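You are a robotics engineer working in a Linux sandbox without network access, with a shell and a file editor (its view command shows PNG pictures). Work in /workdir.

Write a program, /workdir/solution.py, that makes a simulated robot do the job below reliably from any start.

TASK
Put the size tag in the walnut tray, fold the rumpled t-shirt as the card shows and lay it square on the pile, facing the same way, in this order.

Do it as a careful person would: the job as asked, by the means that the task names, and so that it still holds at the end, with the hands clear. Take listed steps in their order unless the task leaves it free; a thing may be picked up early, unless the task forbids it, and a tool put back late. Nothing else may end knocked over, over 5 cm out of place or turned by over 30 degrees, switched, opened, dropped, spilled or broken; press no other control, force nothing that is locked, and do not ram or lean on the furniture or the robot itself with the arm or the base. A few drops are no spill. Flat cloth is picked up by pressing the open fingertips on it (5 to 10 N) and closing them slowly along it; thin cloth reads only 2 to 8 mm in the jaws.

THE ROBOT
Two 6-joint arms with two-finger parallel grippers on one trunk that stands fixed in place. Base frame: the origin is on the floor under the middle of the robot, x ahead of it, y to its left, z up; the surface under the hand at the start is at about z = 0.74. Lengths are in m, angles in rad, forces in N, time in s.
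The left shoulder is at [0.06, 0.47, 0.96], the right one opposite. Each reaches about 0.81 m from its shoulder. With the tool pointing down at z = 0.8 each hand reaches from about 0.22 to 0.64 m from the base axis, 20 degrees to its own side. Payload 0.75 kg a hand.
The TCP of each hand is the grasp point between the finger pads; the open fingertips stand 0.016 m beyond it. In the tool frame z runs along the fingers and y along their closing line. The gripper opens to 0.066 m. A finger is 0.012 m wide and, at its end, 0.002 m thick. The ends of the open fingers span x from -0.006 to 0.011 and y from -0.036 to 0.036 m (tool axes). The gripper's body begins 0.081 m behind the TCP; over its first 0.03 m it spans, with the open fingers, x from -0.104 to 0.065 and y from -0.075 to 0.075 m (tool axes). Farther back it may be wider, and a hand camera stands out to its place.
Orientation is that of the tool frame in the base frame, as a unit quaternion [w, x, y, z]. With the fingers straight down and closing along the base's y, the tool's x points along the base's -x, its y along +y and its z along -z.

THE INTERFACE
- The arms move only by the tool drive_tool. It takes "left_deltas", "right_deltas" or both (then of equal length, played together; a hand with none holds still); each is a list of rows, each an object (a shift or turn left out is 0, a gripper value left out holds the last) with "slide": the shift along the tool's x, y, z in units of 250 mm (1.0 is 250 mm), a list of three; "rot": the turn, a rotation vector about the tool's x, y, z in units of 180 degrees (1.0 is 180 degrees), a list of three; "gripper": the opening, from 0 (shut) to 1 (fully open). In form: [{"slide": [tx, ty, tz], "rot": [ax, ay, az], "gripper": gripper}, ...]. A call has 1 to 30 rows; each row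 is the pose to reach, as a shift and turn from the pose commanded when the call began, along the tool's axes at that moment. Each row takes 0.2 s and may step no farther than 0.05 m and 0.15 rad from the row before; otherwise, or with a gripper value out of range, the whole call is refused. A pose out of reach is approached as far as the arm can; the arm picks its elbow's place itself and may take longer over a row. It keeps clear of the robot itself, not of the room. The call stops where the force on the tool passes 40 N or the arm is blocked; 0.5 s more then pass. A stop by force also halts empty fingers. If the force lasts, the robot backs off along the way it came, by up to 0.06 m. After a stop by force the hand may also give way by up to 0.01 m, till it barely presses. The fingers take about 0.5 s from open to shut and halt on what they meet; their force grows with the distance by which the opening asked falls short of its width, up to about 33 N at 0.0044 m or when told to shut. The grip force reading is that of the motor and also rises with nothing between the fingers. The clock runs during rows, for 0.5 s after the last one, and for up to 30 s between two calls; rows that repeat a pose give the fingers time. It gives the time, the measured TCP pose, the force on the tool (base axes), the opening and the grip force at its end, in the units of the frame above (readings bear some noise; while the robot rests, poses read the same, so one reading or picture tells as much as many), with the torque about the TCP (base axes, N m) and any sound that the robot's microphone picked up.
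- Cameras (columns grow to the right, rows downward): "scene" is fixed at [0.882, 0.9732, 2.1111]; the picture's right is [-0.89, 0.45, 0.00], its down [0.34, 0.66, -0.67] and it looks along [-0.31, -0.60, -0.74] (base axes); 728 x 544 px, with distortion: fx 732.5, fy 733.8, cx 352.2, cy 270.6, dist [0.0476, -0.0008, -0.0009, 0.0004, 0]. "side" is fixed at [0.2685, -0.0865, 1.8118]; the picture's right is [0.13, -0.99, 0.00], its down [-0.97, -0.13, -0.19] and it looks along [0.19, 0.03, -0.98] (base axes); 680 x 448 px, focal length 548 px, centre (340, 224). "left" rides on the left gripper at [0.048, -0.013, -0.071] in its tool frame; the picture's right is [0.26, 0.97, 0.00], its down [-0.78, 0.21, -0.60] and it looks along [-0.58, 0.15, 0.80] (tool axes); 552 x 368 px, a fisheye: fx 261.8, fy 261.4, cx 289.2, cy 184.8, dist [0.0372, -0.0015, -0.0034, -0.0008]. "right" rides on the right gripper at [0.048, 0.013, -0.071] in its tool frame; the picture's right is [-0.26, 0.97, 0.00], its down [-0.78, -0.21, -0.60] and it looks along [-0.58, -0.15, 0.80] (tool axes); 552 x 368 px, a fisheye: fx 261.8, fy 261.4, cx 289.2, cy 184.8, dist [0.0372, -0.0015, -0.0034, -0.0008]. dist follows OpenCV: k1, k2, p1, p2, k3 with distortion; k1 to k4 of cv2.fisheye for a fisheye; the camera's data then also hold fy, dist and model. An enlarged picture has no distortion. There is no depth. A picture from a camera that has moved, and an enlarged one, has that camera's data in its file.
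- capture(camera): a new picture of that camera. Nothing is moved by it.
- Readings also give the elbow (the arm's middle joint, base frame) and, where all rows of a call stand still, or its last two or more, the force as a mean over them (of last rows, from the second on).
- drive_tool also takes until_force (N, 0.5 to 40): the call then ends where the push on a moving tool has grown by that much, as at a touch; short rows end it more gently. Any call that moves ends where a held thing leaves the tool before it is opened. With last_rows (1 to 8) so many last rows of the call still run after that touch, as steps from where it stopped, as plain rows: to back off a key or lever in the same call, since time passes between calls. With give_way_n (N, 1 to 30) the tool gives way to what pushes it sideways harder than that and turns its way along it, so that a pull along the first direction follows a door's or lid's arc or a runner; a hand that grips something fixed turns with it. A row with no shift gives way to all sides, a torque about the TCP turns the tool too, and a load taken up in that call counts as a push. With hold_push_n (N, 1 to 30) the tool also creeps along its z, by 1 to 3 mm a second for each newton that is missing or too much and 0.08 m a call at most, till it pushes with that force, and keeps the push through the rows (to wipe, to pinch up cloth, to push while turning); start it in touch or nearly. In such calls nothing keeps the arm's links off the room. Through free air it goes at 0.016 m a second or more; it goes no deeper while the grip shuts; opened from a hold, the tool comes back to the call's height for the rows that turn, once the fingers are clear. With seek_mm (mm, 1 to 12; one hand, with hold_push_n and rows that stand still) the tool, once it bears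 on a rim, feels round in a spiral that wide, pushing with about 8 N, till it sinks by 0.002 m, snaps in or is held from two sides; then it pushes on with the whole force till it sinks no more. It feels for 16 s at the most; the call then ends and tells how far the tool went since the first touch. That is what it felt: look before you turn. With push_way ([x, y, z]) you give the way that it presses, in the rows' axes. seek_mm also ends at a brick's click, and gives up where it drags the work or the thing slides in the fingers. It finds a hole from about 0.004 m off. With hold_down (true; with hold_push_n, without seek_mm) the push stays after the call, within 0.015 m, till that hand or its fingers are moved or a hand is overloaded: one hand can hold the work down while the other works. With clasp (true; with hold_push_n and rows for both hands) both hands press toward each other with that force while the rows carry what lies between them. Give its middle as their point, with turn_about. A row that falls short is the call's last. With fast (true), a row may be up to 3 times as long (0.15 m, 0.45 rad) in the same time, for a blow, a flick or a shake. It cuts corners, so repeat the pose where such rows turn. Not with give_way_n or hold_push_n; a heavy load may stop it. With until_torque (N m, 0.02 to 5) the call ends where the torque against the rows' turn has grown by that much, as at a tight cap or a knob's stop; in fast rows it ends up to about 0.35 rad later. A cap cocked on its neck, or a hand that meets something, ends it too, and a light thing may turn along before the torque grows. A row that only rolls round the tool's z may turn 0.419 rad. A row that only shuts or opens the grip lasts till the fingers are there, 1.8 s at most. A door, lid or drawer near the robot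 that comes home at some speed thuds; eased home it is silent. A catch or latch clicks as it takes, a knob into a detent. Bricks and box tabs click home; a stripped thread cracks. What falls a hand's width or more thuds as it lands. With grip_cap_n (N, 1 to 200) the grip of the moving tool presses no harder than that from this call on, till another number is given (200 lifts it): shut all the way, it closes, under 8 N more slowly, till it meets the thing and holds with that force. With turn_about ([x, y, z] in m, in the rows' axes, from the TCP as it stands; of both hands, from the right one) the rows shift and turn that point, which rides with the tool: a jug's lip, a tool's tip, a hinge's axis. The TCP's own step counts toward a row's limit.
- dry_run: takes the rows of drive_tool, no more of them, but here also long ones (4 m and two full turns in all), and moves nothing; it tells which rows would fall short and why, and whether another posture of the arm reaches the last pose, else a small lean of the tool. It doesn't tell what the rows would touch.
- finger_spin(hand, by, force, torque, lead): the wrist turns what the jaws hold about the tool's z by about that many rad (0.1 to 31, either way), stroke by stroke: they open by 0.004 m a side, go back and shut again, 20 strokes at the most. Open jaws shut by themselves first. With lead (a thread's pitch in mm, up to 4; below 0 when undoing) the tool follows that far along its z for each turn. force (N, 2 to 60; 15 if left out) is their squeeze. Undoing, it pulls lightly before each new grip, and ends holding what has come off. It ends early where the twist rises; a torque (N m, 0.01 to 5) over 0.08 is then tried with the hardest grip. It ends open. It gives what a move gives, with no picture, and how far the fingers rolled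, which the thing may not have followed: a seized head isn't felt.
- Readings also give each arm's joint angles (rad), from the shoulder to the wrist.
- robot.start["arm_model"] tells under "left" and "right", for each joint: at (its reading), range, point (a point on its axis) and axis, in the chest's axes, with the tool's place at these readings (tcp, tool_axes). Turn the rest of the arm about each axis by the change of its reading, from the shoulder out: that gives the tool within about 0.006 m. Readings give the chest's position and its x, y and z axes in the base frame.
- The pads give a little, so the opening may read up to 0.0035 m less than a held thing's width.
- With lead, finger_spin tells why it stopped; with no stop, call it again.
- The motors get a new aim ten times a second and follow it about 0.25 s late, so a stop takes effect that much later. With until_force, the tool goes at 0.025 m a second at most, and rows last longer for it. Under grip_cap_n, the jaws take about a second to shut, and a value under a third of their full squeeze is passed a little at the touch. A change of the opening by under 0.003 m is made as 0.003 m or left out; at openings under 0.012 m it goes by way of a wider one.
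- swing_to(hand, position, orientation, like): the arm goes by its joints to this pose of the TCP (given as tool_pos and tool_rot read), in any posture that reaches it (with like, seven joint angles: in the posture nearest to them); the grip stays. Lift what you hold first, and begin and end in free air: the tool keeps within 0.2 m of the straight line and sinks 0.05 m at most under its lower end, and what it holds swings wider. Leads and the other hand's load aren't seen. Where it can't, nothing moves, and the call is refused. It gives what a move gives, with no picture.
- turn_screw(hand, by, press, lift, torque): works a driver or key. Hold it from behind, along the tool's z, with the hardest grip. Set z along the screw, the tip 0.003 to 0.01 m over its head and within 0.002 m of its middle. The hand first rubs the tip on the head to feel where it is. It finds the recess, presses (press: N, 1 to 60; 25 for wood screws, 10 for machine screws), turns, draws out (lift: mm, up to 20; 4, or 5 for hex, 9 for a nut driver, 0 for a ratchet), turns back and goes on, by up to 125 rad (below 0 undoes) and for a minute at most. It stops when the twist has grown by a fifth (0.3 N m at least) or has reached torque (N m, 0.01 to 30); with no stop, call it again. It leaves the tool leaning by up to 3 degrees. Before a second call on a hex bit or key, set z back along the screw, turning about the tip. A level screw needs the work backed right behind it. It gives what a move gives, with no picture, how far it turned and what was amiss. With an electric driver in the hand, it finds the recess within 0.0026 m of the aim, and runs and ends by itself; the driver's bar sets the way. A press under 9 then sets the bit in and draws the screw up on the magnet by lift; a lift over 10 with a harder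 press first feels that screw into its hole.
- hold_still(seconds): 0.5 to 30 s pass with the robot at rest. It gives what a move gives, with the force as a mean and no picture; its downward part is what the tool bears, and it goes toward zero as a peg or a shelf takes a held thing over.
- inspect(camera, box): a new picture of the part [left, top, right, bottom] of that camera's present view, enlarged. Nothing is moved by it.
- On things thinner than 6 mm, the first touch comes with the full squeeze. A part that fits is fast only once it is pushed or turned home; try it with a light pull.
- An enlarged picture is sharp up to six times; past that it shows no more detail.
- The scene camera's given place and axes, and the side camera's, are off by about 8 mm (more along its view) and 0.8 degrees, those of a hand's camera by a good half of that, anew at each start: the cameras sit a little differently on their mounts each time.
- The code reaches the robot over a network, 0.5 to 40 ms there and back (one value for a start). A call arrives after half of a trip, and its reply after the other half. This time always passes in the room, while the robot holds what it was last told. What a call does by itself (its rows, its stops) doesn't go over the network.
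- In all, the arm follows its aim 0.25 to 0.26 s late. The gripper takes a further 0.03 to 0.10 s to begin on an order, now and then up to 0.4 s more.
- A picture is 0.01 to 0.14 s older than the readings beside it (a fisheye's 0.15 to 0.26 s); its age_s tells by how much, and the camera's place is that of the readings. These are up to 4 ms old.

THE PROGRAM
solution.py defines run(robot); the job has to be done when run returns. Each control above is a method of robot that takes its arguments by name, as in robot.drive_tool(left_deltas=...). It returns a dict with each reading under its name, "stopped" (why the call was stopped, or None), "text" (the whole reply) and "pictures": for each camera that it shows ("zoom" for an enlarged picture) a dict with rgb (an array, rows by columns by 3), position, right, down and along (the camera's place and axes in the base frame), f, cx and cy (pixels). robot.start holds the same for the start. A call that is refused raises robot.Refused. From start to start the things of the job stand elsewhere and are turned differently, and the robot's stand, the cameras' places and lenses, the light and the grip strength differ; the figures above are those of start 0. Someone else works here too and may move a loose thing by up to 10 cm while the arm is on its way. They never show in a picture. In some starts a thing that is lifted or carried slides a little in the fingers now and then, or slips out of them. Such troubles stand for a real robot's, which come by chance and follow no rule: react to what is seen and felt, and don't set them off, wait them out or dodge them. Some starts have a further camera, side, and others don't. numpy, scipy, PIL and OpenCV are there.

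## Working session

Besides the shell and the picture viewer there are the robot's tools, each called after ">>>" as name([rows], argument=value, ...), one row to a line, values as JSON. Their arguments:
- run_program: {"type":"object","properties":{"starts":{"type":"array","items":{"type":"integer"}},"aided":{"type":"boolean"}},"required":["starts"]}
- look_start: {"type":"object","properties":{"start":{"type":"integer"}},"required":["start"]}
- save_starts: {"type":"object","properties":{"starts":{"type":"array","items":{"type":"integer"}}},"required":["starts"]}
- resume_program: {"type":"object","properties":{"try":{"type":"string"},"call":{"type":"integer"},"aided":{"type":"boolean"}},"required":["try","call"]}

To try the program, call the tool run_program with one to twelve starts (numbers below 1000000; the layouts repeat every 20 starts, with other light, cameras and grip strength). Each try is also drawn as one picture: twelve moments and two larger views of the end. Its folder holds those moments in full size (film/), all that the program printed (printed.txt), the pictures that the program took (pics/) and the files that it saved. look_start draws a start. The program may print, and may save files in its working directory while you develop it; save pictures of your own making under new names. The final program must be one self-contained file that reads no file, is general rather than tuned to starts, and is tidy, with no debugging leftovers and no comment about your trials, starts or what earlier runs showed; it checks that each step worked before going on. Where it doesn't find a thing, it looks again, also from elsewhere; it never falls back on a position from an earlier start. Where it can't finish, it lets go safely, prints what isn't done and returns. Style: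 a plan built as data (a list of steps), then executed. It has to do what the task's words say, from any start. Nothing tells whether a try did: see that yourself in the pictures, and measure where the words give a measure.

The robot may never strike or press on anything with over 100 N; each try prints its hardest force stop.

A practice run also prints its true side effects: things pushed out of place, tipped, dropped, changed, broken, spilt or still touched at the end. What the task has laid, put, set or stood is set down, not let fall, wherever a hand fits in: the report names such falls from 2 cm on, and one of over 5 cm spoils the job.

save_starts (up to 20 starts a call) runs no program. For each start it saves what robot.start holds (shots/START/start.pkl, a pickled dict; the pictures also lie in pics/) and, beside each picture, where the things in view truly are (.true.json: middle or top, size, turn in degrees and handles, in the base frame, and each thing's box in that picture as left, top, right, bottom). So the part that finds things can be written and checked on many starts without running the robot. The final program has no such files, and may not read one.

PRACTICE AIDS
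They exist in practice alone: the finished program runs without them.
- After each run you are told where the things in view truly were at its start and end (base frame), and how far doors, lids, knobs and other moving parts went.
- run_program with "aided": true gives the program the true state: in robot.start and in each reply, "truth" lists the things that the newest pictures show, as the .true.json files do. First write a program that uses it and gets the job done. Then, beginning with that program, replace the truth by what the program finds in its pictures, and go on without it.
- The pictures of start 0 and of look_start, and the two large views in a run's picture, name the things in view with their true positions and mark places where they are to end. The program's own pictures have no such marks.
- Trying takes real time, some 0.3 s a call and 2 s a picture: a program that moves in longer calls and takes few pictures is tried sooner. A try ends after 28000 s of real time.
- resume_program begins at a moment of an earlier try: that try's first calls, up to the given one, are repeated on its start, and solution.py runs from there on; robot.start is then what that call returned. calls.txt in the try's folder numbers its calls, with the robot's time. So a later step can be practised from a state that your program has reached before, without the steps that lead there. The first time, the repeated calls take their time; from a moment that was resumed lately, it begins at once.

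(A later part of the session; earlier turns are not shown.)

```bash
cd /workdir/dev; cat parts/35_find.py parts/36_shirt.py parts/40_body.py
```

```text
# ---------------------------------------------------------------- finding things


class Box:
    """A rectangle on the table: its middle, the heading of its length, and its length and width."""

    def __init__(self, middle, angle, size=(0, 0)):
        self.middle, self.angle, self.size = np.asarray(middle, float), float(angle), np.asarray(size, float)

    @classmethod
    def about(cls, points):
        middle, size, degrees = cv2.minAreaRect(np.float32(points))
        angle = np.radians(degrees) + (np.pi / 2 if size[0] < size[1] else 0)
        return cls(middle, wrap(angle, np.pi), sorted(size, reverse=True))

    @property
    def axes(self):
        return np.array([way(self.angle), way(self.angle + np.pi / 2)])

    def local(self, points):
        return (np.asarray(points) - self.middle) @ self.axes.T

    def world(self, along, across):
        return self.middle + np.stack(np.broadcast_arrays(along, across), -1) @ self.axes

    def distance(self, points):
        """Signed distance to the outline, positive outside."""
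        beyond = np.abs(self.local(points)) - self.size / 2
        return np.linalg.norm(np.maximum(beyond, 0), axis=-1) + np.minimum(beyond.max(-1), 0)

    def moved(self, middle, angle=None):
        return Box(middle, self.angle if angle is None else angle, self.size)

    def rim(self):
        """The corners and the middles of the sides."""
        return self.world(*(np.array([(1, 1, 1, 0, -1, -1, -1, 0), (1, 0, -1, -1, -1, 0, 1, 1)]) * self.size[:, None] / 2))

    def near(self, other, shift, turning, period=2 * np.pi):
        return np.linalg.norm(self.middle - other.middle) < shift and abs(wrap(self.angle - other.angle, period)) < turning

    def __repr__(self):  # DEV
        return f"Box({self.middle.round(4)}, {np.degrees(self.angle):.1f}, {self.size.round(3)})"  # DEV

    def fitted(self, outline, give=0.003):
        """This box drawn onto an outline, heedless of rounded corners and bits that stick out."""
        start = np.r_[self.middle, self.angle, self.size]
        x = least_squares(lambda x: Box(x[:2], x[2], x[3:]).distance(outline), start, loss="cauchy", f_scale=give).x
        return Box(x[:2], x[2], x[3:])


def commonest(values, width):
    values = np.asarray(values)
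    near = np.abs(values[:, None] - values) < width
    return float(np.median(values[near[near.sum(1).argmax()]]))


def find_tray(chart):
    """The dark reddish square."""
    grid = chart.grid
    wood = chart.seen & (chart.green < -0.09) & (chart.light < -0.25)
    for blob in grid.blobs(grid.opened(ndimage.binary_fill_holes(wood), 0.012), 0.006):
        box = Box.about(grid.outline(blob))
        if 0.1 < box.size[1] and box.size[0] < 0.17 and grid.area(blob) > 0.75 * box.size.prod():
            return box.fitted(grid.outline(blob))
    return None


def find_pile(chart):
    """The green rectangle with a light print on it, its heading towards the collar."""
    grid = chart.grid
    found = []
    for blob in grid.blobs(grid.opened(chart.cloth, 0.002), 0.02):
        outline = grid.outline(blob)
        box = Box.about(outline).fitted(outline)
        found.append((grid.area(blob & ~chart.cloth) - 0.1 * np.abs(box.distance(outline)).mean(), box, outline))
    if not found:
        return None
    _, box, outline = max(found, key=lambda f: f[0])
    along, across = box.local(outline).T
    ends = [(along * end > 0.35 * box.size[0]) & (np.abs(across) < 0.42 * box.size[1]) for end in (1, -1)]
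    waviness = [np.std(along[end] - np.polyval(np.polyfit(across[end], along[end], 1), across[end])) for end in ends]
    return box if waviness[0] >= waviness[1] else Box(box.middle, wrap(box.angle + np.pi), box.size)


def find_tag(chart, within):
    """The light wooden oblong with dark lettering somewhere in a mask, or None."""
    grid = chart.grid
    ground = ndimage.grey_closing(chart.light, size=int(0.015 / grid.cell))
    light = ndimage.binary_erosion(chart.seen, iterations=3) & (chart.green < 0.12) & (chart.blue < 0.06) & (ground > -0.5)
    wood = np.float32(light * np.clip(0.5 - 5 * (chart.blue + chart.green), 0.3, 1))
    ink = np.float32(light * np.clip((ground - chart.light - 0.06) / 0.25, 0, 1))
    points = Grid.around((0, 0), 0.056, 0.0025).xy.reshape(-1, 2)
    shapes = [np.clip(0.5 - Box((0, 0), 0, size).distance(points) / 0.004, 0, 1) for size in TAG_ZONES]
    lettering, margin, brim, around = (zone / zone.sum() for zone in np.diff(shapes, axis=0, prepend=0))

    def match(x):
        places = Box(x[:2], x[2]).world(*points.T)
        return grid.read(ink, places) @ (lettering - margin) + 0.4 * grid.read(wood, places) @ (margin / 2 + brim / 2 - around)

    inky = ndimage.gaussian_filter(ink, 0.012 / grid.cell)
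    peaks = (inky == ndimage.maximum_filter(inky, int(0.04 / grid.cell))) & (inky > 0.06) & within
    best = (0.38, None)
    for xy in grid.xy[peaks][np.argsort(-inky[peaks])[:5]]:
        start = np.array(max(product(*(xy[:, None] + np.arange(-0.016, 0.02, 0.008)), np.arange(0, np.pi, 0.26)), key=match))
        simplex = np.vstack([start, start + np.diag([0.006, 0.006, 0.15])])
        fit = minimize(lambda x: -match(x), start, method="Nelder-Mead", options={"initial_simplex": simplex, "xatol": 0.001, "fatol": 0.001})
        if -fit.fun > best[0]:
            best = (-fit.fun, Box(fit.x[:2], wrap(fit.x[2], np.pi), TAG_SIZE))
    TRACE("tag score", round(float(best[0]), 2))
    return best[1]


def find_tips(grid, mask, arm=0.035):
    """The sharp corners of a mask's outline: place, the heading into the cloth, and their angle."""
    outline = ndimage.gaussian_filter1d(grid.outline(mask), 1.0, axis=0, mode="wrap")
    steps = int(arm / grid.cell / 1.1)
    before, after = unit(np.roll(outline, steps, 0) - outline), unit(np.roll(outline, -steps, 0) - outline)
    inward = unit(before + after)
    angle = np.arccos(np.clip((before * after).sum(1), -1, 1))
    angle[grid.read(mask, outline + 0.01 * inward) < 0.5] = np.pi
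    sharpest = (angle == ndimage.minimum_filter1d(angle, 2 * steps + 1, mode="wrap")) & (angle < 2.2)
    return [(outline[i], heading(inward[i]), angle[i]) for i in np.nonzero(sharpest)[0]]


def straight_edge(points):
    """The line x = slope * y + offset that most of the points lie on, and those points."""
    x, y = np.transpose(points)
    slopes = np.arange(-0.6, 0.61, 0.02)
    offsets = [commonest(x - slope * y, 0.006) for slope in slopes]
    near = np.abs(x - np.outer(slopes, y) - np.c_[offsets]) < 0.007
    on = near[near.sum(1).argmax()]
    return np.polyfit(y[on], x[on], 1), points[on]


def find_table(chart):
    """The table's near edge as x, and its left end as y."""
    xs, ys = chart.grid.xy[:, 0, 0], chart.grid.xy[0, :, 1]
    off = chart.seen & (chart.light < -0.22)
    near = xs[(off.mean(1) > 0.7) & (xs < 0.36)].max(initial=0.17)
    return near, ys[(off[(near < xs) & (xs < 0.6)].mean(0) > 0.85) & (ys > 0.4)].min(initial=0.6)


def find_card(chart):
    """The foot of the white card that stands at the back, its heading away from the robot, or None."""
    grid = chart.grid
    paper = chart.seen & (chart.blue > 0.09) & (chart.green < 0.2) & (chart.light > -0.7) & (grid.xy[..., 0] > 0.5)
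    for blob in grid.blobs(grid.opened(ndimage.binary_closing(paper, iterations=3), 0.01), 0.008):
        columns = np.nonzero(blob.any(0) & (np.abs(grid.xy[0, :, 1]) < 0.5))[0]
        if len(columns) * grid.cell > 0.2:
            (slope, offset), foot = straight_edge(grid.xy[blob.argmax(0)[columns], columns])
            angle, y = -np.arctan(slope), (foot[:, 1].min() + foot[:, 1].max()) / 2
            return Box(vec(slope * y + offset, y) + 0.1 * way(angle), angle, (0.2, np.ptp(foot[:, 1]) / np.cos(angle) + 0.01))
    return None


# ---------------------------------------------------------------- the shirt

# The shirt's own frame: its origin is the back of the neck, "along" runs from the hem up, "across" to the left of that.
HEM, HALF_WIDTH, COLLAR_TIP = -0.415, 0.155, (0.0135, 0.054)
PRINT_MIDDLE = vec(-0.11, 0)
PRINT = [  # the signpost and its caption: along from and to, across from and to, how white
    (-0.165, -0.1455, -0.049, 0.049, 0.75),
    (-0.14, -0.132, -0.017, 0.017, 1),
    (-0.132, -0.0565, -0.004, 0.004, 1),
    (-0.1065, -0.0875, -0.0235, 0.036, 1),
    (-0.084, -0.063, -0.037, 0.0235, 1),
]


def print_model(points):
    """How white the print is at these points of the shirt's own frame."""
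    along, across = np.moveaxis(points, -1, 0)
    depths = [np.minimum(np.minimum(along - a, b - along), np.minimum(across - c, d - across)) for a, b, c, d, _ in PRINT]
    return np.max([white[4] * np.clip(0.5 + depth / 0.005, 0, 1) for depth, white in zip(depths, PRINT)], axis=0)


def find_print(chart, mask):
    """The shirt's own frame as its print tells it, how well the print matches, and how much it is distorted."""
    grid = chart.grid
    green = np.median(chart.green[mask])
    ink = np.float32(np.clip((0.85 * green - chart.green) / (0.6 * green), 0, 1) * (grid.distance(mask) < -0.006))
    ink = cv2.GaussianBlur(ink, (0, 0), 0.001 / grid.cell)
    middle = np.unravel_index(cv2.blur(ink, (int(0.12 / grid.cell),) * 2).argmax(), ink.shape)
    reach = int(0.08 / grid.cell)
    crop = tuple(slice(max(i - 2 * reach, 0), i + 2 * reach) for i in middle)
    offsets = np.dstack(np.mgrid[-reach : reach + 1, -reach : reach + 1]) * grid.cell
    best = (-np.inf, None, None)
    for angle in np.arange(0, 2 * np.pi, np.pi / 30):
        model = print_model(Box((0, 0), angle).local(offsets) + PRINT_MIDDLE)
        match = cv2.filter2D(ink[crop], -1, np.float32(model - 0.3), borderType=cv2.BORDER_CONSTANT)
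        if match.max() > best[0]:
            best = (match.max(), grid.xy[crop][np.unravel_index(match.argmax(), match.shape)], angle)
    points = Grid((-0.064, 0.062), (-0.058, 0.059)).xy.reshape(-1, 2)
    model = print_model(points + PRINT_MIDDLE)
    upright = Box(best[1], best[2]).axes

    def seen(x):
        return grid.read(ink, best[1] + 0.05 * x[:2] + points @ (np.eye(2) + x[2:].reshape(2, 2)) @ upright)

    x = least_squares(lambda x: np.r_[seen(x - 1) - model, 6 * (x[2:] - 1)], np.ones(6), diff_step=0.01, max_nfev=20).x - 1
    (a, b), (c, d) = np.eye(2) + x[2:].reshape(2, 2)
    frame = Box(best[1] + 0.05 * x[:2], wrap(best[2] + np.arctan2(b - c, a + d)))
    match = float(unit(seen(x) - seen(x).mean()) @ unit(model - model.mean()))
    return Box(frame.world(*-PRINT_MIDDLE), frame.angle), match, float(max(abs(a - 1), abs(d - 1), abs(b + c)))


class Shirt:
    """The shirt as it lies just now. Its frame is None unless the print shows."""

    def __init__(self, chart, mask):
        self.grid, self.mask, self.outline = chart.grid, mask, chart.grid.outline(mask)
        frame, self.match, self.distortion = find_print(chart, mask)
        self.frame = frame if self.match > 0.65 else None
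        footprint = self.grid.blobs(self.grid.opened(chart.footprint & (self.grid.distance(mask) < 0.005), 0.002))
        self.tips = find_tips(self.grid, footprint[0] if footprint else mask)

    def __repr__(self):  # DEV
        try:  # DEV
            more = self.frame and (np.round(self.lower_edge(), 4), [round(1000 * self.extent(w)[1]) for w in (-0.08, 0, 0.08, 0.1, 0.12)])  # DEV
        except Failed:  # DEV
            more = "narrow"  # DEV
        return f"Shirt({self.match:.2f} {self.distortion:.2f} {self.frame} {more})"  # DEV

    def covers(self, along, across):
        return bool((self.grid.read(self.mask, self.frame.world(along, across)) > 0.5).all())

    def extent(self, across):
        """From where to where the cloth reaches along the line at this distance from the middle."""
        along = np.arange(-0.5, 0.1, 0.001)
        along = along[self.grid.read(self.mask, self.frame.world(along, across)) > 0.5]
        if len(along) == 0:
            raise Failed("the shirt is not spread")
        return along[0], along[-1]

    def lower_edge(self, width=0.07):
        """The hem or fold across from the collar: its place, its slope, and how far it strays from straight."""
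        across = np.linspace(-width, width, 19)
        along = np.array([self.extent(a)[0] for a in across])
        slope, place = np.polyfit(across, along, 1)
        return place, slope, np.abs(along - slope * across - place).max()

    def collar_tip(self, side):
        points, usual = self.frame.local(self.outline), vec(COLLAR_TIP[0], side * COLLAR_TIP[1])
        near = points[np.linalg.norm(points - usual, axis=1) < 0.025]
        return near[np.argmax(near @ (1, 0.2 * side))] if len(near) else usual

    def shoulder(self, side, across):
        """A spot just inside the shoulder's edge."""
        tip = self.collar_tip(side)
        across = tip[1] + side * (across - COLLAR_TIP[1])
        return self.frame.world(min(self.extent(across)[1], tip[0] - 0.012) - 0.018, across)


# ---------------------------------------------------------------- moving


class Body:
    """Moves both hands through true poses, clear of each other and of the room, and takes their pictures."""

    LEANS = np.mgrid[-22:23, -22:23].reshape(2, -1).T * 0.06
    LEANS = np.pad(LEANS[np.argsort(np.linalg.norm(LEANS, axis=1))], ((0, 0), (4, 0)))

    def __init__(self, robot):
        self.robot, self.state = robot, robot.start
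        self.arms = {hand: Arm(hand) for hand in HANDS}
        self.asked = {hand: self.reading(hand) for hand in HANDS}
        self.grips = {hand: 1.0 for hand in HANDS}
        self.unsure = set()
        self.room = {"stand": (Box((-0.2, 0), 0, (0.77, 2)), 0.835), "table": (Box((0, 0), 0, (4, 4)), TABLE)}

    def reading(self, hand):
        return np.array(self.state[hand + "_tool_pos"], float), from_quaternion(self.state[hand + "_tool_rot"])

    def pose(self, hand):
        return self.arms[hand].true_pose(*self.reading(hand))

    def aim(self, hand):
        return self.arms[hand].true_pose(*self.asked[hand])

    def opening(self, hand):
        return self.state[hand + "_opening"]

    def view(self, hand):
        return View(hand, self.arms[hand], self.robot.capture(camera=hand)["pictures"][hand], *self.reading(hand))

    def clear(self, poses, grip):
        middles, radii = hand_balls(poses, grip)
        gaps = [np.hypot(np.maximum(box.distance(middles[..., :2]), 0), np.maximum(middles[..., 2] - top, 0)) for box, top in self.room.values()]
        return (np.min(gaps, axis=0) > radii + 0.003).all(-1)

    def fits(self, hand, poses, grip):
        return self.arms[hand].reaches(poses) & self.clear(poses, grip)

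    def eased(self, hand, pose, grip):
        """The pose with the least further lean that brings it within reach and clear of the room, or None."""
        for leans in np.split(self.LEANS, [1, 120, 600]):
            good = self.fits(hand, pose + leans, grip)
            if good.any():
                return pose + leans[good.argmax()]
        return None

    def move(self, ways, grip=None, step=0.045, rest=0):
        """Takes each hand through its poses, all in step. False if the robot stopped on the way."""
        width = max(self.grips[hand] for hand in ways) if grip is None else grip
        rows, last = [], {hand: self.aim(hand) for hand in ways}
        for goals in zip(*ways.values()):
            goals = dict(zip(ways, goals))
            rows += [self._settled(wanted, width) for wanted in self._between(last, goals, step)]
            last = goals
        return self._drive(rows + rows[-1:] * rest, grip)

    def nudge(self, poses, step=0.007):
        """A short, slow move straight to these poses, for working in touch."""
        return self._drive(self._between({hand: self.aim(hand) for hand in poses}, poses, step), None)

    def arrive(self, hand, pose, grip=None):
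        """Comes down onto a pose, making up for the arm's sag."""
        if not self.move({hand: [shifted(pose, 0.045 * UP), shifted(pose, 0.022 * UP)]}, grip):
            return False
        return self.nudge({hand: shifted(pose, self.aim(hand)[:3] - self.pose(hand)[:3])}, 0.008)

    def alone(self, hand, pose, grip):
        """Takes one hand to a pose while the other gets out of its way."""
        return self.move({h: [pose if h == hand else mirrored(h, *PARKED)] for h in HANDS}, grip, rest=1)

    def set_grip(self, hands, grip):
        return self._drive([{hand: self.aim(hand) for hand in hands}], grip)

    def let_go(self, hands, grip, wipe=None):
        """Opens, strokes pinched cloth flat by wipe, and draws back along the fingers."""
        self.set_grip(hands, grip)
        if wipe is not None:
            self.move({h: [shifted(self.aim(h), at(wipe, 0.003))] for h in hands}, step=0.02)
        backs = {h: backed(self.aim(h), 0.03) for h in hands}
        self.move({h: [back, shifted(back, 0.08 * UP)] for h, back in backs.items()})

    def _settled(self, wanted, grip):
        """The wanted poses, leaning as far as reach, the room and the other hand make it needful."""
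        poses = {hand: wanted[hand] if hand in wanted else self.aim(hand) for hand in HANDS}
        across = np.r_[np.zeros(4), unit(poses["right"][:2] - poses["left"][:2])]
        for lean in np.arange(0, 0.9, 0.06):
            poses.update({hand: self.eased(hand, pose + SIGN[hand] * lean * across, grip) for hand, pose in wanted.items()})
            if any(pose is None for pose in poses.values()):
                break
            if hands_gap(poses["left"], poses["right"], grip) > 0.008:
                return {hand: poses[hand] for hand in wanted}
        raise Failed("no room or reach for " + " and ".join(f"the {h} hand at {np.round(p[:3], 2)}" for h, p in wanted.items()))

    @staticmethod
    def _between(start, end, step):
        spans = {hand: end[hand] - start[hand] for hand in end}
        count = max(max(np.linalg.norm(s[:3]) / step, np.linalg.norm(s[3:]) / 0.13) for s in spans.values())
        count = max(1, int(np.ceil(count)))
        return [{hand: start[hand] + i / count * span for hand, span in spans.items()} for i in range(1, count + 1)]

    def _drive(self, rows, grip):
        """Sends rows of true poses, split where a step would be too long for the robot."""
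        path = [{hand: self.asked[hand] for hand in rows[0]}]
        for row in rows:
            start, end = path[-1], {hand: self.arms[hand].frame_to_ask(pose) for hand, pose in row.items()}
            hops = {hand: (end[hand][0] - pos, rotvec_of(rot.T @ end[hand][1])) for hand, (pos, rot) in start.items()}
            count = 1 + int(max(max(np.linalg.norm(d) / 0.0495, np.linalg.norm(r) / 0.149) for d, r in hops.values()))
            for part in np.arange(1, count + 1) / count:
                path.append({h: (start[h][0] + part * d, start[h][1] @ turn(part * r)) for h, (d, r) in hops.items()})
        return all(self._call(path[i : i + 30], grip) for i in range(1, len(path), 30))

    def _call(self, path, grip):
        calls = {}
        for hand in path[0]:
            pos, rot = self.asked[hand]
            frames = [row[hand] for row in path]
            deltas = [{"slide": (rot.T @ (p - pos) / 0.25).tolist(), "rot": (rotvec_of(rot.T @ r) / np.pi).tolist()} for p, r in frames]
            calls[hand + "_deltas"] = deltas if grip is None else [dict(delta, gripper=float(grip)) for delta in deltas]
            self.grips[hand] = self.grips[hand] if grip is None else grip
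        self.state = self.robot.drive_tool(**calls)
        astray = any(np.linalg.norm(self.reading(hand)[0] - pos) > 0.035 for hand, (pos, _) in path[-1].items())
        if self.state["stopped"] or astray:
            self.asked.update({hand: self.reading(hand) for hand in path[-1]})
            self.unsure.update(path[-1])
            return False
        self.asked.update(path[-1])
        return True

    def realign(self):
        """After a stop, makes the robot's commanded pose the one that is reckoned with here."""
        while self.unsure:
            hand = self.unsure.pop()
            pos, rot = self.asked[hand]
            quaternion = np.roll(Rotation.from_matrix(rot).as_quat(), 1)
            like = list(self.state[hand + "_joint angles"])
            with suppress(self.robot.Refused):
                self.state = self.robot.swing_to(hand=hand, position=pos.tolist(), orientation=quaternion.tolist(), like=like)


def mirrored(hand, x, y, z, yaw, lean, middle=0.0):
    """A pose given for the left hand, or its mirror image about y = middle for the right one."""
    s = SIGN[hand]
    return pose_at((x, middle + s * y), z, s * yaw, lean * way(s * yaw))


PARKED = (0.36, 0.36, 1.0, -0.7, 0.0)
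OVERHEAD = [(0.33, 0.16, 1.09, -1.65, -0.2), (0.45, 0.15, 1.09, -1.55, 0.2)]
SURVEY = [
    (0.28, 0.14, 1.03, -0.4, -0.15),
    (0.40, 0.15, 1.08, -0.9, 0.0),
    (0.52, 0.14, 1.02, -0.5, 0.45),
    (0.40, 0.17, 0.95, -1.2, 0.1),
    (0.46, 0.30, 1.03, -0.9, 0.0),
    (0.44, 0.44, 1.08, 0.0, -0.05),
    (0.33, 0.36, 0.96, 0.3, 0.0),
    (0.26, 0.44, 1.08, -0.1, -0.25),
    (0.30, 0.28, 1.10, -0.7, -0.35),
]
```

```bash
cd /workdir/dev; cat parts/50_cloth.py parts/70_fold.py parts/80_plan.py parts/99_dev.py; cat exp026.py | tail -n +$(grep -n 'def zoom' exp026.py | head -1 | cut -d: -f1) | head -120
```

```text
# ---------------------------------------------------------------- handling cloth


def level_poses(body, hand, xy, z, ridge, grip, turning=0.0):
    """Poses with both fingertips on a surface about xy, and how far each is from upright and from closing across ridge."""
    bearing = body.arms[hand].bearing(xy)
    yaw, lean = (a.ravel() for a in np.meshgrid(bearing + np.arange(-2.4, 2.41, 0.1), np.arange(-0.72, 0.9, 0.04)))
    poses = level(xy, z, yaw, lean)
    good = body.fits(hand, poses, grip) & body.arms[hand].reaches(shifted(poses, -0.012 * UP))
    cost = np.abs(wrap(yaw - ridge, np.pi)) + 0.5 * np.abs(lean) + 0.05 * np.abs(yaw - bearing)
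    cost += np.maximum(np.abs(yaw + turning - bearing) - 2.2, 0)
    return poses[good], cost[good]


def pinch_poses(body, spots, z, grip, turning=0.0):
    """The best poses for pinching at each hand's spot (place, heading of the ridge to be raised), or None."""
    options = {hand: level_poses(body, hand, xy, z, ridge, grip, turning) for hand, (xy, ridge) in spots.items()}
    if any(len(cost) == 0 for _, cost in options.values()):
        return None
    if len(spots) == 1:
        return {hand: poses[cost.argmin()] for hand, (poses, cost) in options.items()}
    (left, left_cost), (right, right_cost) = options["left"], options["right"]
    order = np.argsort(left_cost[:, None] ** 2 + right_cost**2, axis=None)[:60000]
    for chunk in np.array_split(order, 1 + len(order) // 1500):
        i, j = np.divmod(chunk, len(right))
        good = hands_gap(left[i], right[j], grip) > 0.016
        if good.any():
            return {"left": left[i[good.argmax()]], "right": right[j[good.argmax()]]}
    return None


def press_down(body, poses, grip, firm=0.0028):
    """Lowers the open fingertips from just above their poses until each hand bears on the surface."""
    body.move({h: [shifted(p, 0.04 * UP), shifted(p, 0.024 * UP), shifted(p, 0.008 * UP)] for h, p in poses.items()}, grip)
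    goals = {h: shifted(p, body.aim(h)[:3] - body.pose(h)[:3] - 0.002 * UP) for h, p in poses.items()}
    for _ in range(4):
        before = {h: body.pose(h)[2] - body.aim(h)[2] for h in goals}
        if not body.nudge(goals):
            return
        lag = {h: body.pose(h)[2] - body.aim(h)[2] - before[h] for h in goals}
        TRACE("press", {h: (body.pose(h)[:3] - poses[h][:3], round(float(lag[h]), 4), body.state[h + "_force"]) for h in goals})
        goals = {h: shifted(body.aim(h), -0.004 * UP) for h in goals if lag[h] < firm}
        if not goals:
            return


def pinch(body, spots, z=TABLE, grip=0.5, turning=0.0, least=0.0007):
    """Pinches the cloth at each hand's spot; a hand that gets less than least tries again, wider."""
    poses = pinch_poses(body, spots, z, grip, turning)
    if poses is None:
        raise Failed("the cloth lies out of reach")
    TRACE("poses", poses)
    body.move({h: [raised(p, z + 0.13)] for h, p in poses.items()}, grip)
    for attempt in range(3):
        press_down(body, poses, min(grip + 0.12 * attempt, 1.0), 0.0028 + 0.0006 * attempt)
        for _ in range(3):
            if body.set_grip(list(poses), 0.0) and all(body.opening(h) < 0.02 for h in poses):
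                break
        TRACE("pinch", body.state["clock"], {h: (body.opening(h), body.pose(h)[:3] - poses[h][:3]) for h in poses})
        poses = {h: p for h, p in poses.items() if body.opening(h) < least}
        if not poses or attempt == 2:
            break
        body.set_grip(list(poses), grip)
        body.nudge({h: shifted(body.aim(h), 0.03 * UP) for h in poses}, 0.02)
    if any(body.opening(hand) < 0.0007 for hand in spots):
        raise Failed("the fingers got no cloth")


def lay_course(length, room=1.0, drag=0.025, low=0.02):
    """Distances from the end and heights that lay hanging cloth out flat behind the hands."""
    course = [(0.95 * length + drag, length + 0.045), (0.86 * length + drag, length - 0.015), (0.66 * length + 0.7 * drag, 0.62 * length + 0.01)]
    course += [(0.29 * length, 0.19 * length + 0.012), (0.146 * length, low + 0.017), (0, low)]
    return [(-min(back, room), up) for back, up in course]


def drape(body, end, line, toward, course, z=TABLE, span=None, stretch=0.005):
    """Lifts the edge that both hands hold, turns it to the heading line (right hand to left) and takes it through a course."""
    held = {h: body.pose(h)[:2] for h in HANDS}
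    start, first = heading(held["left"] - held["right"]), (held["left"] + held["right"]) / 2
    turning, half = wrap(line - start), np.linalg.norm(held["left"] - held["right"]) / 2
    span = half + stretch if span is None else span / 2
    top, height = (first + end + course[0][0] * toward) / 2, z + course[0][1] + 0.015 - TABLE
    lift, lay = {}, {}
    for hand in HANDS:
        pose, side = body.aim(hand), SIGN[hand]
        bearing = body.arms[hand].bearing(end + side * span * way(line))
        yaw = bearing + np.clip(pose[3] + turning - bearing, -2.3, 2.3)
        lift[hand] = [shifted(pose, 0.055 * UP)]
        for part, go, rise in ((0.0, 0.2, 0.55), (0.25, 0.6, 0.9), (1.0, 1.0, 1.0)):
            xy = first + go * (top - first) + side * (half + go * (span - half)) * way(start + part * turning)
            lift[hand].append(pose_at(xy, TABLE + rise * height, pose[3] + part * (yaw - pose[3]), (1 - go) * pose[4:]))
        lay[hand] = [pose_at(end + out * toward + side * span * way(line), z + up, yaw) for out, up in course]
    done = body.move({h: lift[h] + lay[h] for h in HANDS}, step=0.04)
    TRACE("draped", done, [body.opening(h) for h in HANDS], {h: body.pose(h) - lay[h][-1] for h in HANDS})
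    if not done:
        passed = sum(z + up > body.pose("left")[2] for _, up in course[:-1])
        body.move({h: lay[h][passed:] for h in HANDS}, step=0.04)
    return done


# ---------------------------------------------------------------- folding the shirt

HALFWAY, FIRST_SIDE, SECOND_SIDE = -0.203, -0.1, 0.088
LAST_FOLD = [(-0.015, 0.36), (-0.03, 0.31), (-0.09, 0.255), (-0.135, 0.225), (-0.175, 0.171)]
LAST_FOLD += [(-0.145, 0.166), (-0.085, 0.116), (-0.037, 0.066), (0, 0.028)]


def frame_of_shirt(scene):
    if scene.shirt is None or scene.shirt.frame is None:
        raise Failed("the shirt's print doesn't show")
    return scene.shirt.frame


def pull_by_corners(scene):
    """Takes two corners on the near side and lays the shirt out away from the robot, which turns it over."""
    body, y, tips = scene.body, scene.middle(), scene.shirt.tips
    pairs = [(a, b) for a, b in product(tips, tips) if a[0][1] - b[0][1] > 0.08]
    pairs.sort(key=lambda p: p[1][0][1] - p[0][0][1] + 1.5 * (p[0][0][0] + p[1][0][0]) + 0.05 * (p[0][2] + p[1][2]))
    for pair in pairs:
        spots = {hand: (xy + 0.012 * way(inward), inward) for hand, (xy, inward, _) in zip(HANDS, pair)}
        if pinch_poses(body, spots, TABLE, 0.55):
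            TRACE("corners", spots)
            pinch(body, spots, grip=0.55)
            x = min(max(0.655, scene.edge + 0.4), scene.farthest(y))
            drape(body, vec(x, y), np.pi / 2, vec(1, 0), lay_course(0.39, x - 0.245), span=0.31)
            return body.let_go(HANDS, 0.45)
    raise Failed("the shirt shows no two corners within reach")


def pull_by_shoulders(scene):
    """Lifts the shirt by its shoulders, so that it hangs out, and lays it down with the collar towards the robot."""
    body, shirt, y = scene.body, scene.shirt, scene.middle()
    across = 0.11 if shirt.lower_edge()[0] < -0.28 else 0.072
    spots = {hand: (shirt.shoulder(-SIGN[hand], across), shirt.frame.angle + np.pi / 2) for hand in HANDS}
    pinch(body, spots, grip=0.45, turning=wrap(np.pi - shirt.frame.angle))
    far = min(scene.farthest(y), 0.68)
    x, span = max(0.25, far - 0.39, scene.edge + 0.05), max(np.linalg.norm(spots["left"][0] - spots["right"][0]) + 0.008, 2 * across)
    drape(body, vec(x, y), np.pi / 2, vec(-1, 0), lay_course(0.385, far - x), span=span)
    body.let_go(HANDS, 0.35, vec(-0.025, 0))


def spread(scene):
    scene.body.room.pop("heap", None)
    if scene.shirt is None:
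        scene.see_shirt(np.clip(scene.heap[:, 1].mean(), -0.08, 0.08))
    frame = scene.shirt.frame
    if frame and abs(wrap(frame.angle - np.pi)) < 1.9:
        pull_by_shoulders(scene)
    else:
        pull_by_corners(scene)


def is_spread(scene):
    scene.see_shirt(scene.middle())
    shirt, frame = scene.shirt, frame_of_shirt(scene)
    wide = shirt.covers(HALFWAY, vec(-0.135, 0.135))
    return wide and shirt.distortion < 0.25 and shirt.lower_edge()[0] < -0.28 and abs(wrap(frame.angle - np.pi)) < 0.6


def fold_hem(scene):
    """Lifts the shirt along its waist and lays it down doubled, the hem under the collar."""
    body, frame = scene.body, frame_of_shirt(scene)
    pinch(body, {hand: (frame.world(HALFWAY - SIGN[hand] * 0.0045, -SIGN[hand] * 0.13), frame.angle + np.pi / 2) for hand in HANDS}, grip=0.42)
    drape(body, vec(max(0.52, scene.edge + 0.26), scene.middle()), np.pi / 2, vec(1, 0), lay_course(0.21, drag=0.05))
    body.let_go(HANDS, 0.35, vec(0.025, 0))


def doubled(shirt, longest):
    if shirt.frame is None:
        return False
    place, slope, stray = shirt.lower_edge()
    return 0.187 < -place < longest and abs(slope) < 0.16 and stray < 0.012


def hem_folded(scene):
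    scene.see_shirt(scene.middle())
    return doubled(scene.shirt, 0.224)


def seam_of(shirt, across):
    """Where to pinch along a side fold, so that both hands get all layers: by the collar, and by the lower edge."""
    fold = shirt.lower_edge()[0]
    return min(-0.034, 2 * fold - HEM - 0.013, shirt.extent(across)[1] - 0.016), shirt.extent(0.96 * across)[0] + 0.018


def seam_spots(frame, across, seam):
    return {hand: (frame.world(along, across), frame.angle) for hand, along in zip(("right", "left"), seam)}


def pinch_seam(body, frame, across, seam, turning):
    TRACE("seam", across, seam)
    pinch(body, seam_spots(frame, across, seam), TABLE, 0.72, turning, least=0.004)


def squared(shirt):
    """The shirt's frame, turned halfway to its lower edge."""
    angle = shirt.frame.angle - 0.5 * shirt.lower_edge()[1]
    return shirt.frame.moved(shirt.frame.world(*PRINT_MIDDLE) - PRINT_MIDDLE[0] * way(angle), angle)


def fold_side(scene):
    """Lifts the shirt along one side's fold, turns it and lays it down with that side and sleeve underneath."""
    body, _ = scene.body, frame_of_shirt(scene)
    seam = seam_of(scene.shirt, FIRST_SIDE)
    pinch_seam(body, squared(scene.shirt), FIRST_SIDE, seam, np.pi / 2)
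    x, y = max(0.285, scene.edge + 0.02), 0.065 + (seam[0] - seam[1]) / 2
    course = lay_course(0.3, min(scene.farthest(y), 0.6) - x, 0.03, 0.024)
    drape(body, vec(x, y), np.pi / 2, vec(-1, 0), course, stretch=0.004)
    body.let_go(HANDS, 0.4, vec(-0.025, 0))


def side_folded(scene):
    scene.see_shirt(0.08)
    return doubled(scene.shirt, 0.228) and scene.shirt.covers(-0.11, vec(-0.07, 0.12))


def lay_on_pile(scene):
    """Lifts the shirt along the other side's fold and lays it on the pile in a Z: side and sleeve first, the front over them."""
    body = scene.body
    scene.top = top = scene.see_pile(scene.see_shirt(0.03)) or Box(scene.pile.world(PILE_SIZE[0] / 2, 0), scene.pile.angle)
    frame_of_shirt(scene)
    seam, frame = seam_of(scene.shirt, SECOND_SIDE), squared(scene.shirt)
    pinch_seam(body, frame, SECOND_SIDE, seam, wrap(top.angle - frame.angle))
    drape(body, top.world(np.mean(seam), 0.068), top.angle + np.pi, top.axes[1], LAST_FOLD, PILE_TOP, stretch=0.004)
    body.let_go(HANDS, 0.4, 0.02 * top.axes[1])


def lies_square(scene):
    views = scene.overhead(scene.pile.middle[1])
    chart = scene.chart(views, PILE_TOP + 0.012, scene.pile.middle, 0.27)
    blobs = chart.grid.blobs(chart.grid.opened(chart.cloth, 0.002), 0.02)
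    if not blobs or scene.top is None:
        return False
    scene.shirt = Shirt(chart, blobs[0])
    frame = frame_of_shirt(scene)
    offset, beyond = scene.top.local(frame.world(*PRINT_MIDDLE)) - PRINT_MIDDLE, scene.pile.distance(scene.shirt.outline).max()
    TRACE("see", "laid", scene.shirt, offset, np.degrees(wrap(frame.angle - scene.top.angle)), beyond)
    return np.abs(offset).max() < 0.02 and abs(wrap(frame.angle - scene.top.angle)) < 0.12 and beyond < 0.04


# ---------------------------------------------------------------- the plan


def all_found(scene):
    return None not in (scene.tag, scene.tray, scene.pile) and scene.heap is not None


def park(scene):
    scene.views([{}])


def parked(scene):
    return all(scene.body.pose(hand)[2] > CARRYING for hand in HANDS)


# A step whose check fails is taken again, from the step called back if it names one, until its tries are used up.
Step = namedtuple("Step", "key goal action check tries back", defaults=[None])
PLAN = [
    Step("survey", "find the tag, the tray, the shirt and the pile", Scene.survey, all_found, 3),
    Step("pass", "bring the size tag within reach of the tray", pass_tag, tag_within_reach, 4),
    Step("stow", "put the size tag in the tray", stow_tag, tag_stowed, 4, "pass"),
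    Step("clear", "slide the tray aside", move_tray_aside, tray_aside, 3),
    Step("spread", "spread the shirt", spread, is_spread, 5),
    Step("hem", "fold the hem to the collar", fold_hem, hem_folded, 3, "spread"),
    Step("side", "fold one side and sleeve in", fold_side, side_folded, 3, "spread"),
    Step("fetch", "bring the pile within reach of both hands", fetch_pile, pile_fetched, 5),
    Step("lay", "fold the other side in and lay the shirt square on the pile", lay_on_pile, lies_square, 1),
    Step("pile", "put the pile back in its place", return_pile, pile_back, 5),
    Step("tray", "put the tray back in its place", move_tray_back, tray_back, 3),
    Step("park", "take the hands clear", park, parked, 2),
]


def get_clear(body):
    """After a step that broke off: opens what is shut and lifts what is low."""
    low = [hand for hand in HANDS if body.pose(hand)[2] < CARRYING - 0.03 or body.grips[hand] == 0]
    if low:
        body.let_go(low, 0.8)


def succeeds(step, scene):
    """Takes a step, and then looks at what came of it."""
    troubles = (Failed, scene.body.robot.Refused)
    TRACE("step", step.key, scene.body.state["clock"])
    try:
        step.action(scene)
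    except troubles as trouble:
        print(f"Trying to {step.goal}: {trouble}.")
        with suppress(*troubles):
            get_clear(scene.body)
    try:
        return step.check(scene)
    except troubles as trouble:
        print(f"After trying to {step.goal}: {trouble}.")
        return False


def run(robot):
    scene, keys = Scene(Body(robot)), [step.key for step in PLAN]
    failures, done, index = Counter(), {}, 0
    while index < len(PLAN):
        step = PLAN[index]
        done[step.key] = succeeds(step, scene)
        TRACE("result", step.key, done[step.key])
        failures[step.key] += not done[step.key]
        if not done[step.key] and failures[step.key] < step.tries:
            index = keys.index(step.back or step.key)
        elif all_found(scene):
            index += 1
        else:
            break
    left_undone = [step.goal for step in PLAN if not done.get(step.key)]
    print("Not done: " + "; ".join(left_undone) + "." if left_undone else "The job is done.")


def TRACE(*a):  # DEV
    pass  # DEVtail: invalid number of lines: ‘+’
```

```bash
cd /workdir/dev; cat build.py; tail -n 75 exp026.py; cat bench.py | head -120; cat dig.py; cat sh2.py; ls ../runs | tail -20; ls ../runs/026* | head
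```

```text
import glob,re,sys
src=''.join(open(f).read() for f in sorted(glob.glob('/workdir/dev/parts/*.py')))
open('/workdir/dev/core.py','w').write(src.rstrip('\n')+'\n')
lines=[l for l in src.split('\n') if not l.lstrip().startswith('TRACE(') and not l.endswith('# DEV')]
out=re.sub(r'\n\n\n+(    )',r'\n\n\1','\n'.join(lines)); out=re.sub(r'\n{4,}','\n\n\n',out).rstrip('\n')+'\n'
compile(out,'final','exec'); open('/workdir/dev/final.py','w').write(out)
import sys; sys.path.insert(0,'/workdir/dev')
import numpy as np, core as C, cv2, pickle
from core import *
from bench import bench, S, log
from exp025 import zoom
ARC=[(-0.077,0.166),(-0.017,0.116),(0.031,0.066),(0.068,0.028)]
def course(kind,a,b,c):
    """rows of (w left, w right, height)"""
    if kind==1: return [(a+0.09,a+0.09,0.36),(a+0.07,a+0.07,0.31),(a,a,0.245),(-0.107,-0.107,0.171)]
    return [(0.085,0.085,0.36),(0.07,0.07,0.31),(0.005,0.005,0.245),(-0.03,-0.03,b),(a,a+c,b),(a/2-0.053,a/2-0.053+c/2,0.171)]
def setup(k):
    rng=np.random.default_rng(k); old=C.drape
    L=lambda a,b,n:rng.permutation(np.linspace(a,b,n))+rng.uniform(-0.003,0.003,n)
    V=[(1,td,0,0) for td in L(-0.06,-0.04,2)]+[(2,*p) for p in zip(L(-0.135,-0.09,4),L(0.185,0.22,4),L(-0.03,0,4))]
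    V=[V[i] for i in rng.permutation(6)]+[(2,-0.115,0.205,-0.015)]
    def drape(body,end,line,toward,crs,z=TABLE,**kw):
        if crs is not C.LAST_FOLD: return old(body,end,line,toward,crs,z,**kw)
        ok=old(body,end,line,toward,[(0.0,0.36)],z,**kw)
        span={h:SIGN[h]*(np.linalg.norm(body.aim('left')[:2]-body.aim('right')[:2])/2) for h in HANDS}; mid=end-0.068*toward
        P=lambda rows:{h:[pose_at(mid+r[i]*toward+span[h]*way(line),z+r[2],yaw[h]) for r in rows] for i,h in enumerate(HANDS)}
        yaw={h:body.aim(h)[3] for h in HANDS}
        for i,p in enumerate(V):
            rows=course(*p)
            try:
                body.move(P(([(0.068,0.068,0.08),(0.02,0.02,0.2),(0.04,0.04,0.375)] if i else [])+rows[:1]),step=0.04,rest=3); zoom(f'hang{i+1}',mid,('side',) if i else ('side','scene'))
                ok=body.move(P(rows[1:]),step=0.022); zoom(f'turn{i+1}',mid,('side',) if i else ('side','scene')); at_turn={h:body.pose(h) for h in HANDS}
                ok=body.move(P([(w,w,h) for w,h in ARC]),step=0.035)
            except Failed as e: log('FAILED',e); continue
            log('variant',i+1,*np.round(p,4),ok,*[body.opening(h) for h in HANDS],body.state['clock'],at_turn); zoom(f'lay{i+1}',mid,('side',) if i%3 else ('side','scene'))
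        return ok
    C.drape=drape
    oldpush=C.push_pile
    def push(scene,goal,least):
        S.z=getattr(S,'z',0)+1
        if least>0: zoom(f'before{S.z}',scene.pile.middle,('side',))
        oldpush(scene,goal,least)
    C.push_pile=push
    oldpark=C.park
    def park(scene): oldpark(scene); scene.views([{'right':pose_at((0.33,-0.1),1.05,0.3)}]); zoom('end',scene.pile.middle)
    C.PLAN[-1]=C.PLAN[-1]._replace(action=park)
def run(robot): bench(robot,setup)
"""dev wrapper: runs core.run with logging, saved views and (when aided) truth beside the estimates"""
import os, pickle, time, copy, traceback, builtins, numpy as np, cv2
import core as C
from devkit import log, Spy, startno
class S: step='start'; n=0; r=None; scene=None
def short(t):
    if t is None: return None
    if 'own_corners' in t: return f"own {t['own_corners']} neck {t['neck']} top {t['top_z']} corners {t['corners']}"
    return f"{t['centre']} yaw {t['yaw']} tilt {t.get('tilt')}"
def pack(v):
    w=copy.copy(v); w.rgb=cv2.imencode('.jpg',v.rgb,[cv2.IMWRITE_JPEG_QUALITY,96,cv2.IMWRITE_JPEG_SAMPLING_FACTOR,cv2.IMWRITE_JPEG_SAMPLING_FACTOR_444])[1]; return w
def trace(*a):
    T=S.r.T
    if a[0]=='views':
        if a[1]:
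            S.n+=1; S.last=f'v{S.n:02d}_{S.step}'
            if S.step=='survey': S.pending=(S.last,a[1])
            else: pickle.dump(([pack(v) for v in a[1]],dict(T)),open(S.last+'.pkl','wb'))
        return
    if a[0]=='survey': pickle.dump(([pack(v) for v in S.pending[1]],dict(T)),open(S.pending[0]+'.pkl','wb'))
    if a[0]=='step': S.step=a[1]
    if a[0]=='see':
        names={'tag':['size tag'],'hover':['size tag'],'tray':['walnut tray','size tag'],'pile':['top','bottom'],'shirt':['shirt'],'laid':['shirt','top']}[a[1]]
        log(*a,S.last,'| truth',*[short(T.get(n)) for n in names]); return
    log(*a)
def bench(robot,setup=None):
    T0=time.time(); S.r=Spy(robot); C.TRACE=trace; C.print=lambda *a:(log('PRINT',*a),builtins.print(*a))
    try:
        if setup: setup(startno())
        C.run(S.r)
    except Exception: log('CRASH',traceback.format_exc()); builtins.print('CRASH')
    log('real',round(time.time()-T0))
import sys,re
def clean(l):
    l=l.replace('array','').replace('np.float64','').replace('np.float32','').replace(', [0. 0.]','').replace(', [0.208 0.18 ]','').replace(', [0.09 0.04]','').replace(', [0.13 0.13]','')
    l=re.sub(r'-?\d*\.\d{4,}(e-?\d+)?',lambda m:'%.3f'%float(m[0]),l); l=re.sub(r"[()\[\]{}',:]|Box|Shirt",' ',l); return re.sub(r'\s+',' ',re.sub(r'(?<!\d)0\.','.',l)).strip()
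def digest(r,steps):
    out=[]; st=None
    for l in open(f'/workdir/runs/{r}/log.txt'):
        if l.startswith('step'): st=l.split()[1]
        if steps and st not in steps: continue
        if l.startswith('step'): out.append(f'\n {st}@{float(l.split()[2]):.0f}')
        elif l.startswith('result'): out.append('OK' if 'True' in l else 'FAIL')
        elif l.startswith('pinch'): out.append('p'+'/'.join(str(round(float(v)*1000,1)) for v in re.findall(r"': \(([\d.]+),",l)))
        elif l.startswith('draped'): out.append('d'+('' if 'True' in l else '!')+'/'.join(str(round(float(v)*1000,1)) for v in re.search(r'\[(.*?)\]',l)[1].split(',')))
        elif l.startswith('see'):
            a,t=l.split('| truth')
            if 'own' in t: t='top '+re.search(r'top ([\d.]+)',t)[1]
            out.append(clean(a[4:]+'T '+t.replace('yaw','').replace('tilt 0','')))
        elif l.startswith('tag score'): out.append('s'+l.split()[-1])
        elif l.startswith(('  note','  STOP')): out.append('<'+l.strip()[:120]+'>')
        elif l.startswith('push '): out.append(clean(l.split('goal')[0]))
        elif l.startswith(('press','poses','corners','real')): pass
        else: out.append(clean(l))
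    print(r,' '.join(out))
if __name__=='__main__':
    for k in sys.argv[3:]: digest(f'{sys.argv[1]}_start{k}',[] if sys.argv[2]=='all' else sys.argv[2].split(','))
"""sheets of the saved views of bench runs"""
import pickle,glob,sys,os,numpy as np,cv2,core as C
from cam import montage
from t_map import rgb_of,flip,pix
def load(f):
    V,T=pickle.load(open(f,'rb'))
    for v in V: v.rgb=cv2.imdecode(v.rgb,1)
    return V,T
_E={}
def eyes_of(r):
    if r not in _E:
        f=f'/workdir/runs/{r}/eyes.pk'
        if not os.path.exists(f):
            V,T=load(glob.glob(f'/workdir/runs/{r}/v01_*.pkl')[0]); pickle.dump({h:C.Eye([v for v in V if v.hand==h]) for h in C.HANDS},open(f,'wb'))
        _E[r]=pickle.load(open(f,'rb'))
    return _E[r]
def files(r,names): return [f for f in sorted(glob.glob(f'/workdir/runs/{r}/v*.pkl')) if any(n in os.path.basename(f) for n in names)]
def bright(im): return np.clip(im.astype(float)**0.85*2.6,0,255).astype(np.uint8)
def tile(r,f,g=None,z=0.745):
    V,T=load(f); g=g or C.Grid((0.17,0.72),(-0.28,0.3),0.0022); return bright(flip(rgb_of(g,V,eyes_of(r),z)))
def rows(run,ks,names,cols,g=None,z=0.745,pad=True):
    ims=[];lab=[]
    for k in ks:
        r=f'{run}_start{k}'; F=files(r,names)
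        for f in F: ims.append(tile(r,f,g,z)); lab.append(f'{k} {os.path.basename(f)[1:-4]}')
        while pad and len(ims)%cols: ims.append(np.zeros((4,4,3),np.uint8)); lab.append('')
    montage(ims,cols,'/workdir/v/a.png',lab)
def rectified(v,c,size=0.17,n=330):
    place,axes=v.arm.camera(v); d=C.unit(c-place); r=C.unit(np.cross(d,[0,0,1])); u=np.cross(d,r); a,b=np.meshgrid(np.linspace(-size,size,n),np.linspace(-size*.85,size*.85,int(n*.85)))
    p=v.pixels(c+a[...,None]*r+b[...,None]*u).astype(np.float32); return bright(cv2.remap(v.rgb,p[...,0],p[...,1],cv2.INTER_CUBIC))
def packets(run,ks,which=('lay',),cols=6):
    """each look at the packet on the pile, from above in the top shirt's true frame"""
    ims=[];lab=[]
    for k in ks:
        r=f'{run}_start{k}'
        for f in files(r,which):
            V,T=load(f)
            if 'shirt' not in T or np.linalg.norm(np.subtract(T['shirt']['centre'],T['top']['centre'])[:2])>0.09: continue
            B=C.Box(T['top']['centre'][:2],np.radians(T['top']['yaw']+90),(0.229,0.189)); g=C.Grid((-0.16,0.16),(-0.15,0.15),0.0011); g.xy=B.world(g.xy[...,0],g.xy[...,1])
            V=sorted(V,key=lambda v:-g.sample(v,v.rgb,0.795,eyes_of(r)[v.hand].field)[1][40:-40,40:-40].mean())[:1]
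            ims.append(bright(flip(rgb_of(g,V,eyes_of(r),0.795)))); lab.append(f"{k} {os.path.basename(f)[1:-4]} {T['shirt']['top_z']}")
    montage(ims,cols,'/workdir/v/a.png',lab)
if __name__=='__main__':
    if sys.argv[2]=='packets': packets(sys.argv[1],sys.argv[3:])
    else: rows(sys.argv[1],sys.argv[4:],sys.argv[2].split(','),int(sys.argv[3]))
025_start128
025_start130
025_start131
025_start132
025_start133
025_start134
025_start138
025_start139
026_start140
026_start142
026_start144
026_start145
026_start148
026_start149
026_start150
026_start151
026_start156
026_start157
026_start158
026_start159
../runs/026_start140:
calls.txt
film
film.png
log.txt
pics
printed.txt
solution.py
v01_survey.pkl
v02_pass.pkl
```

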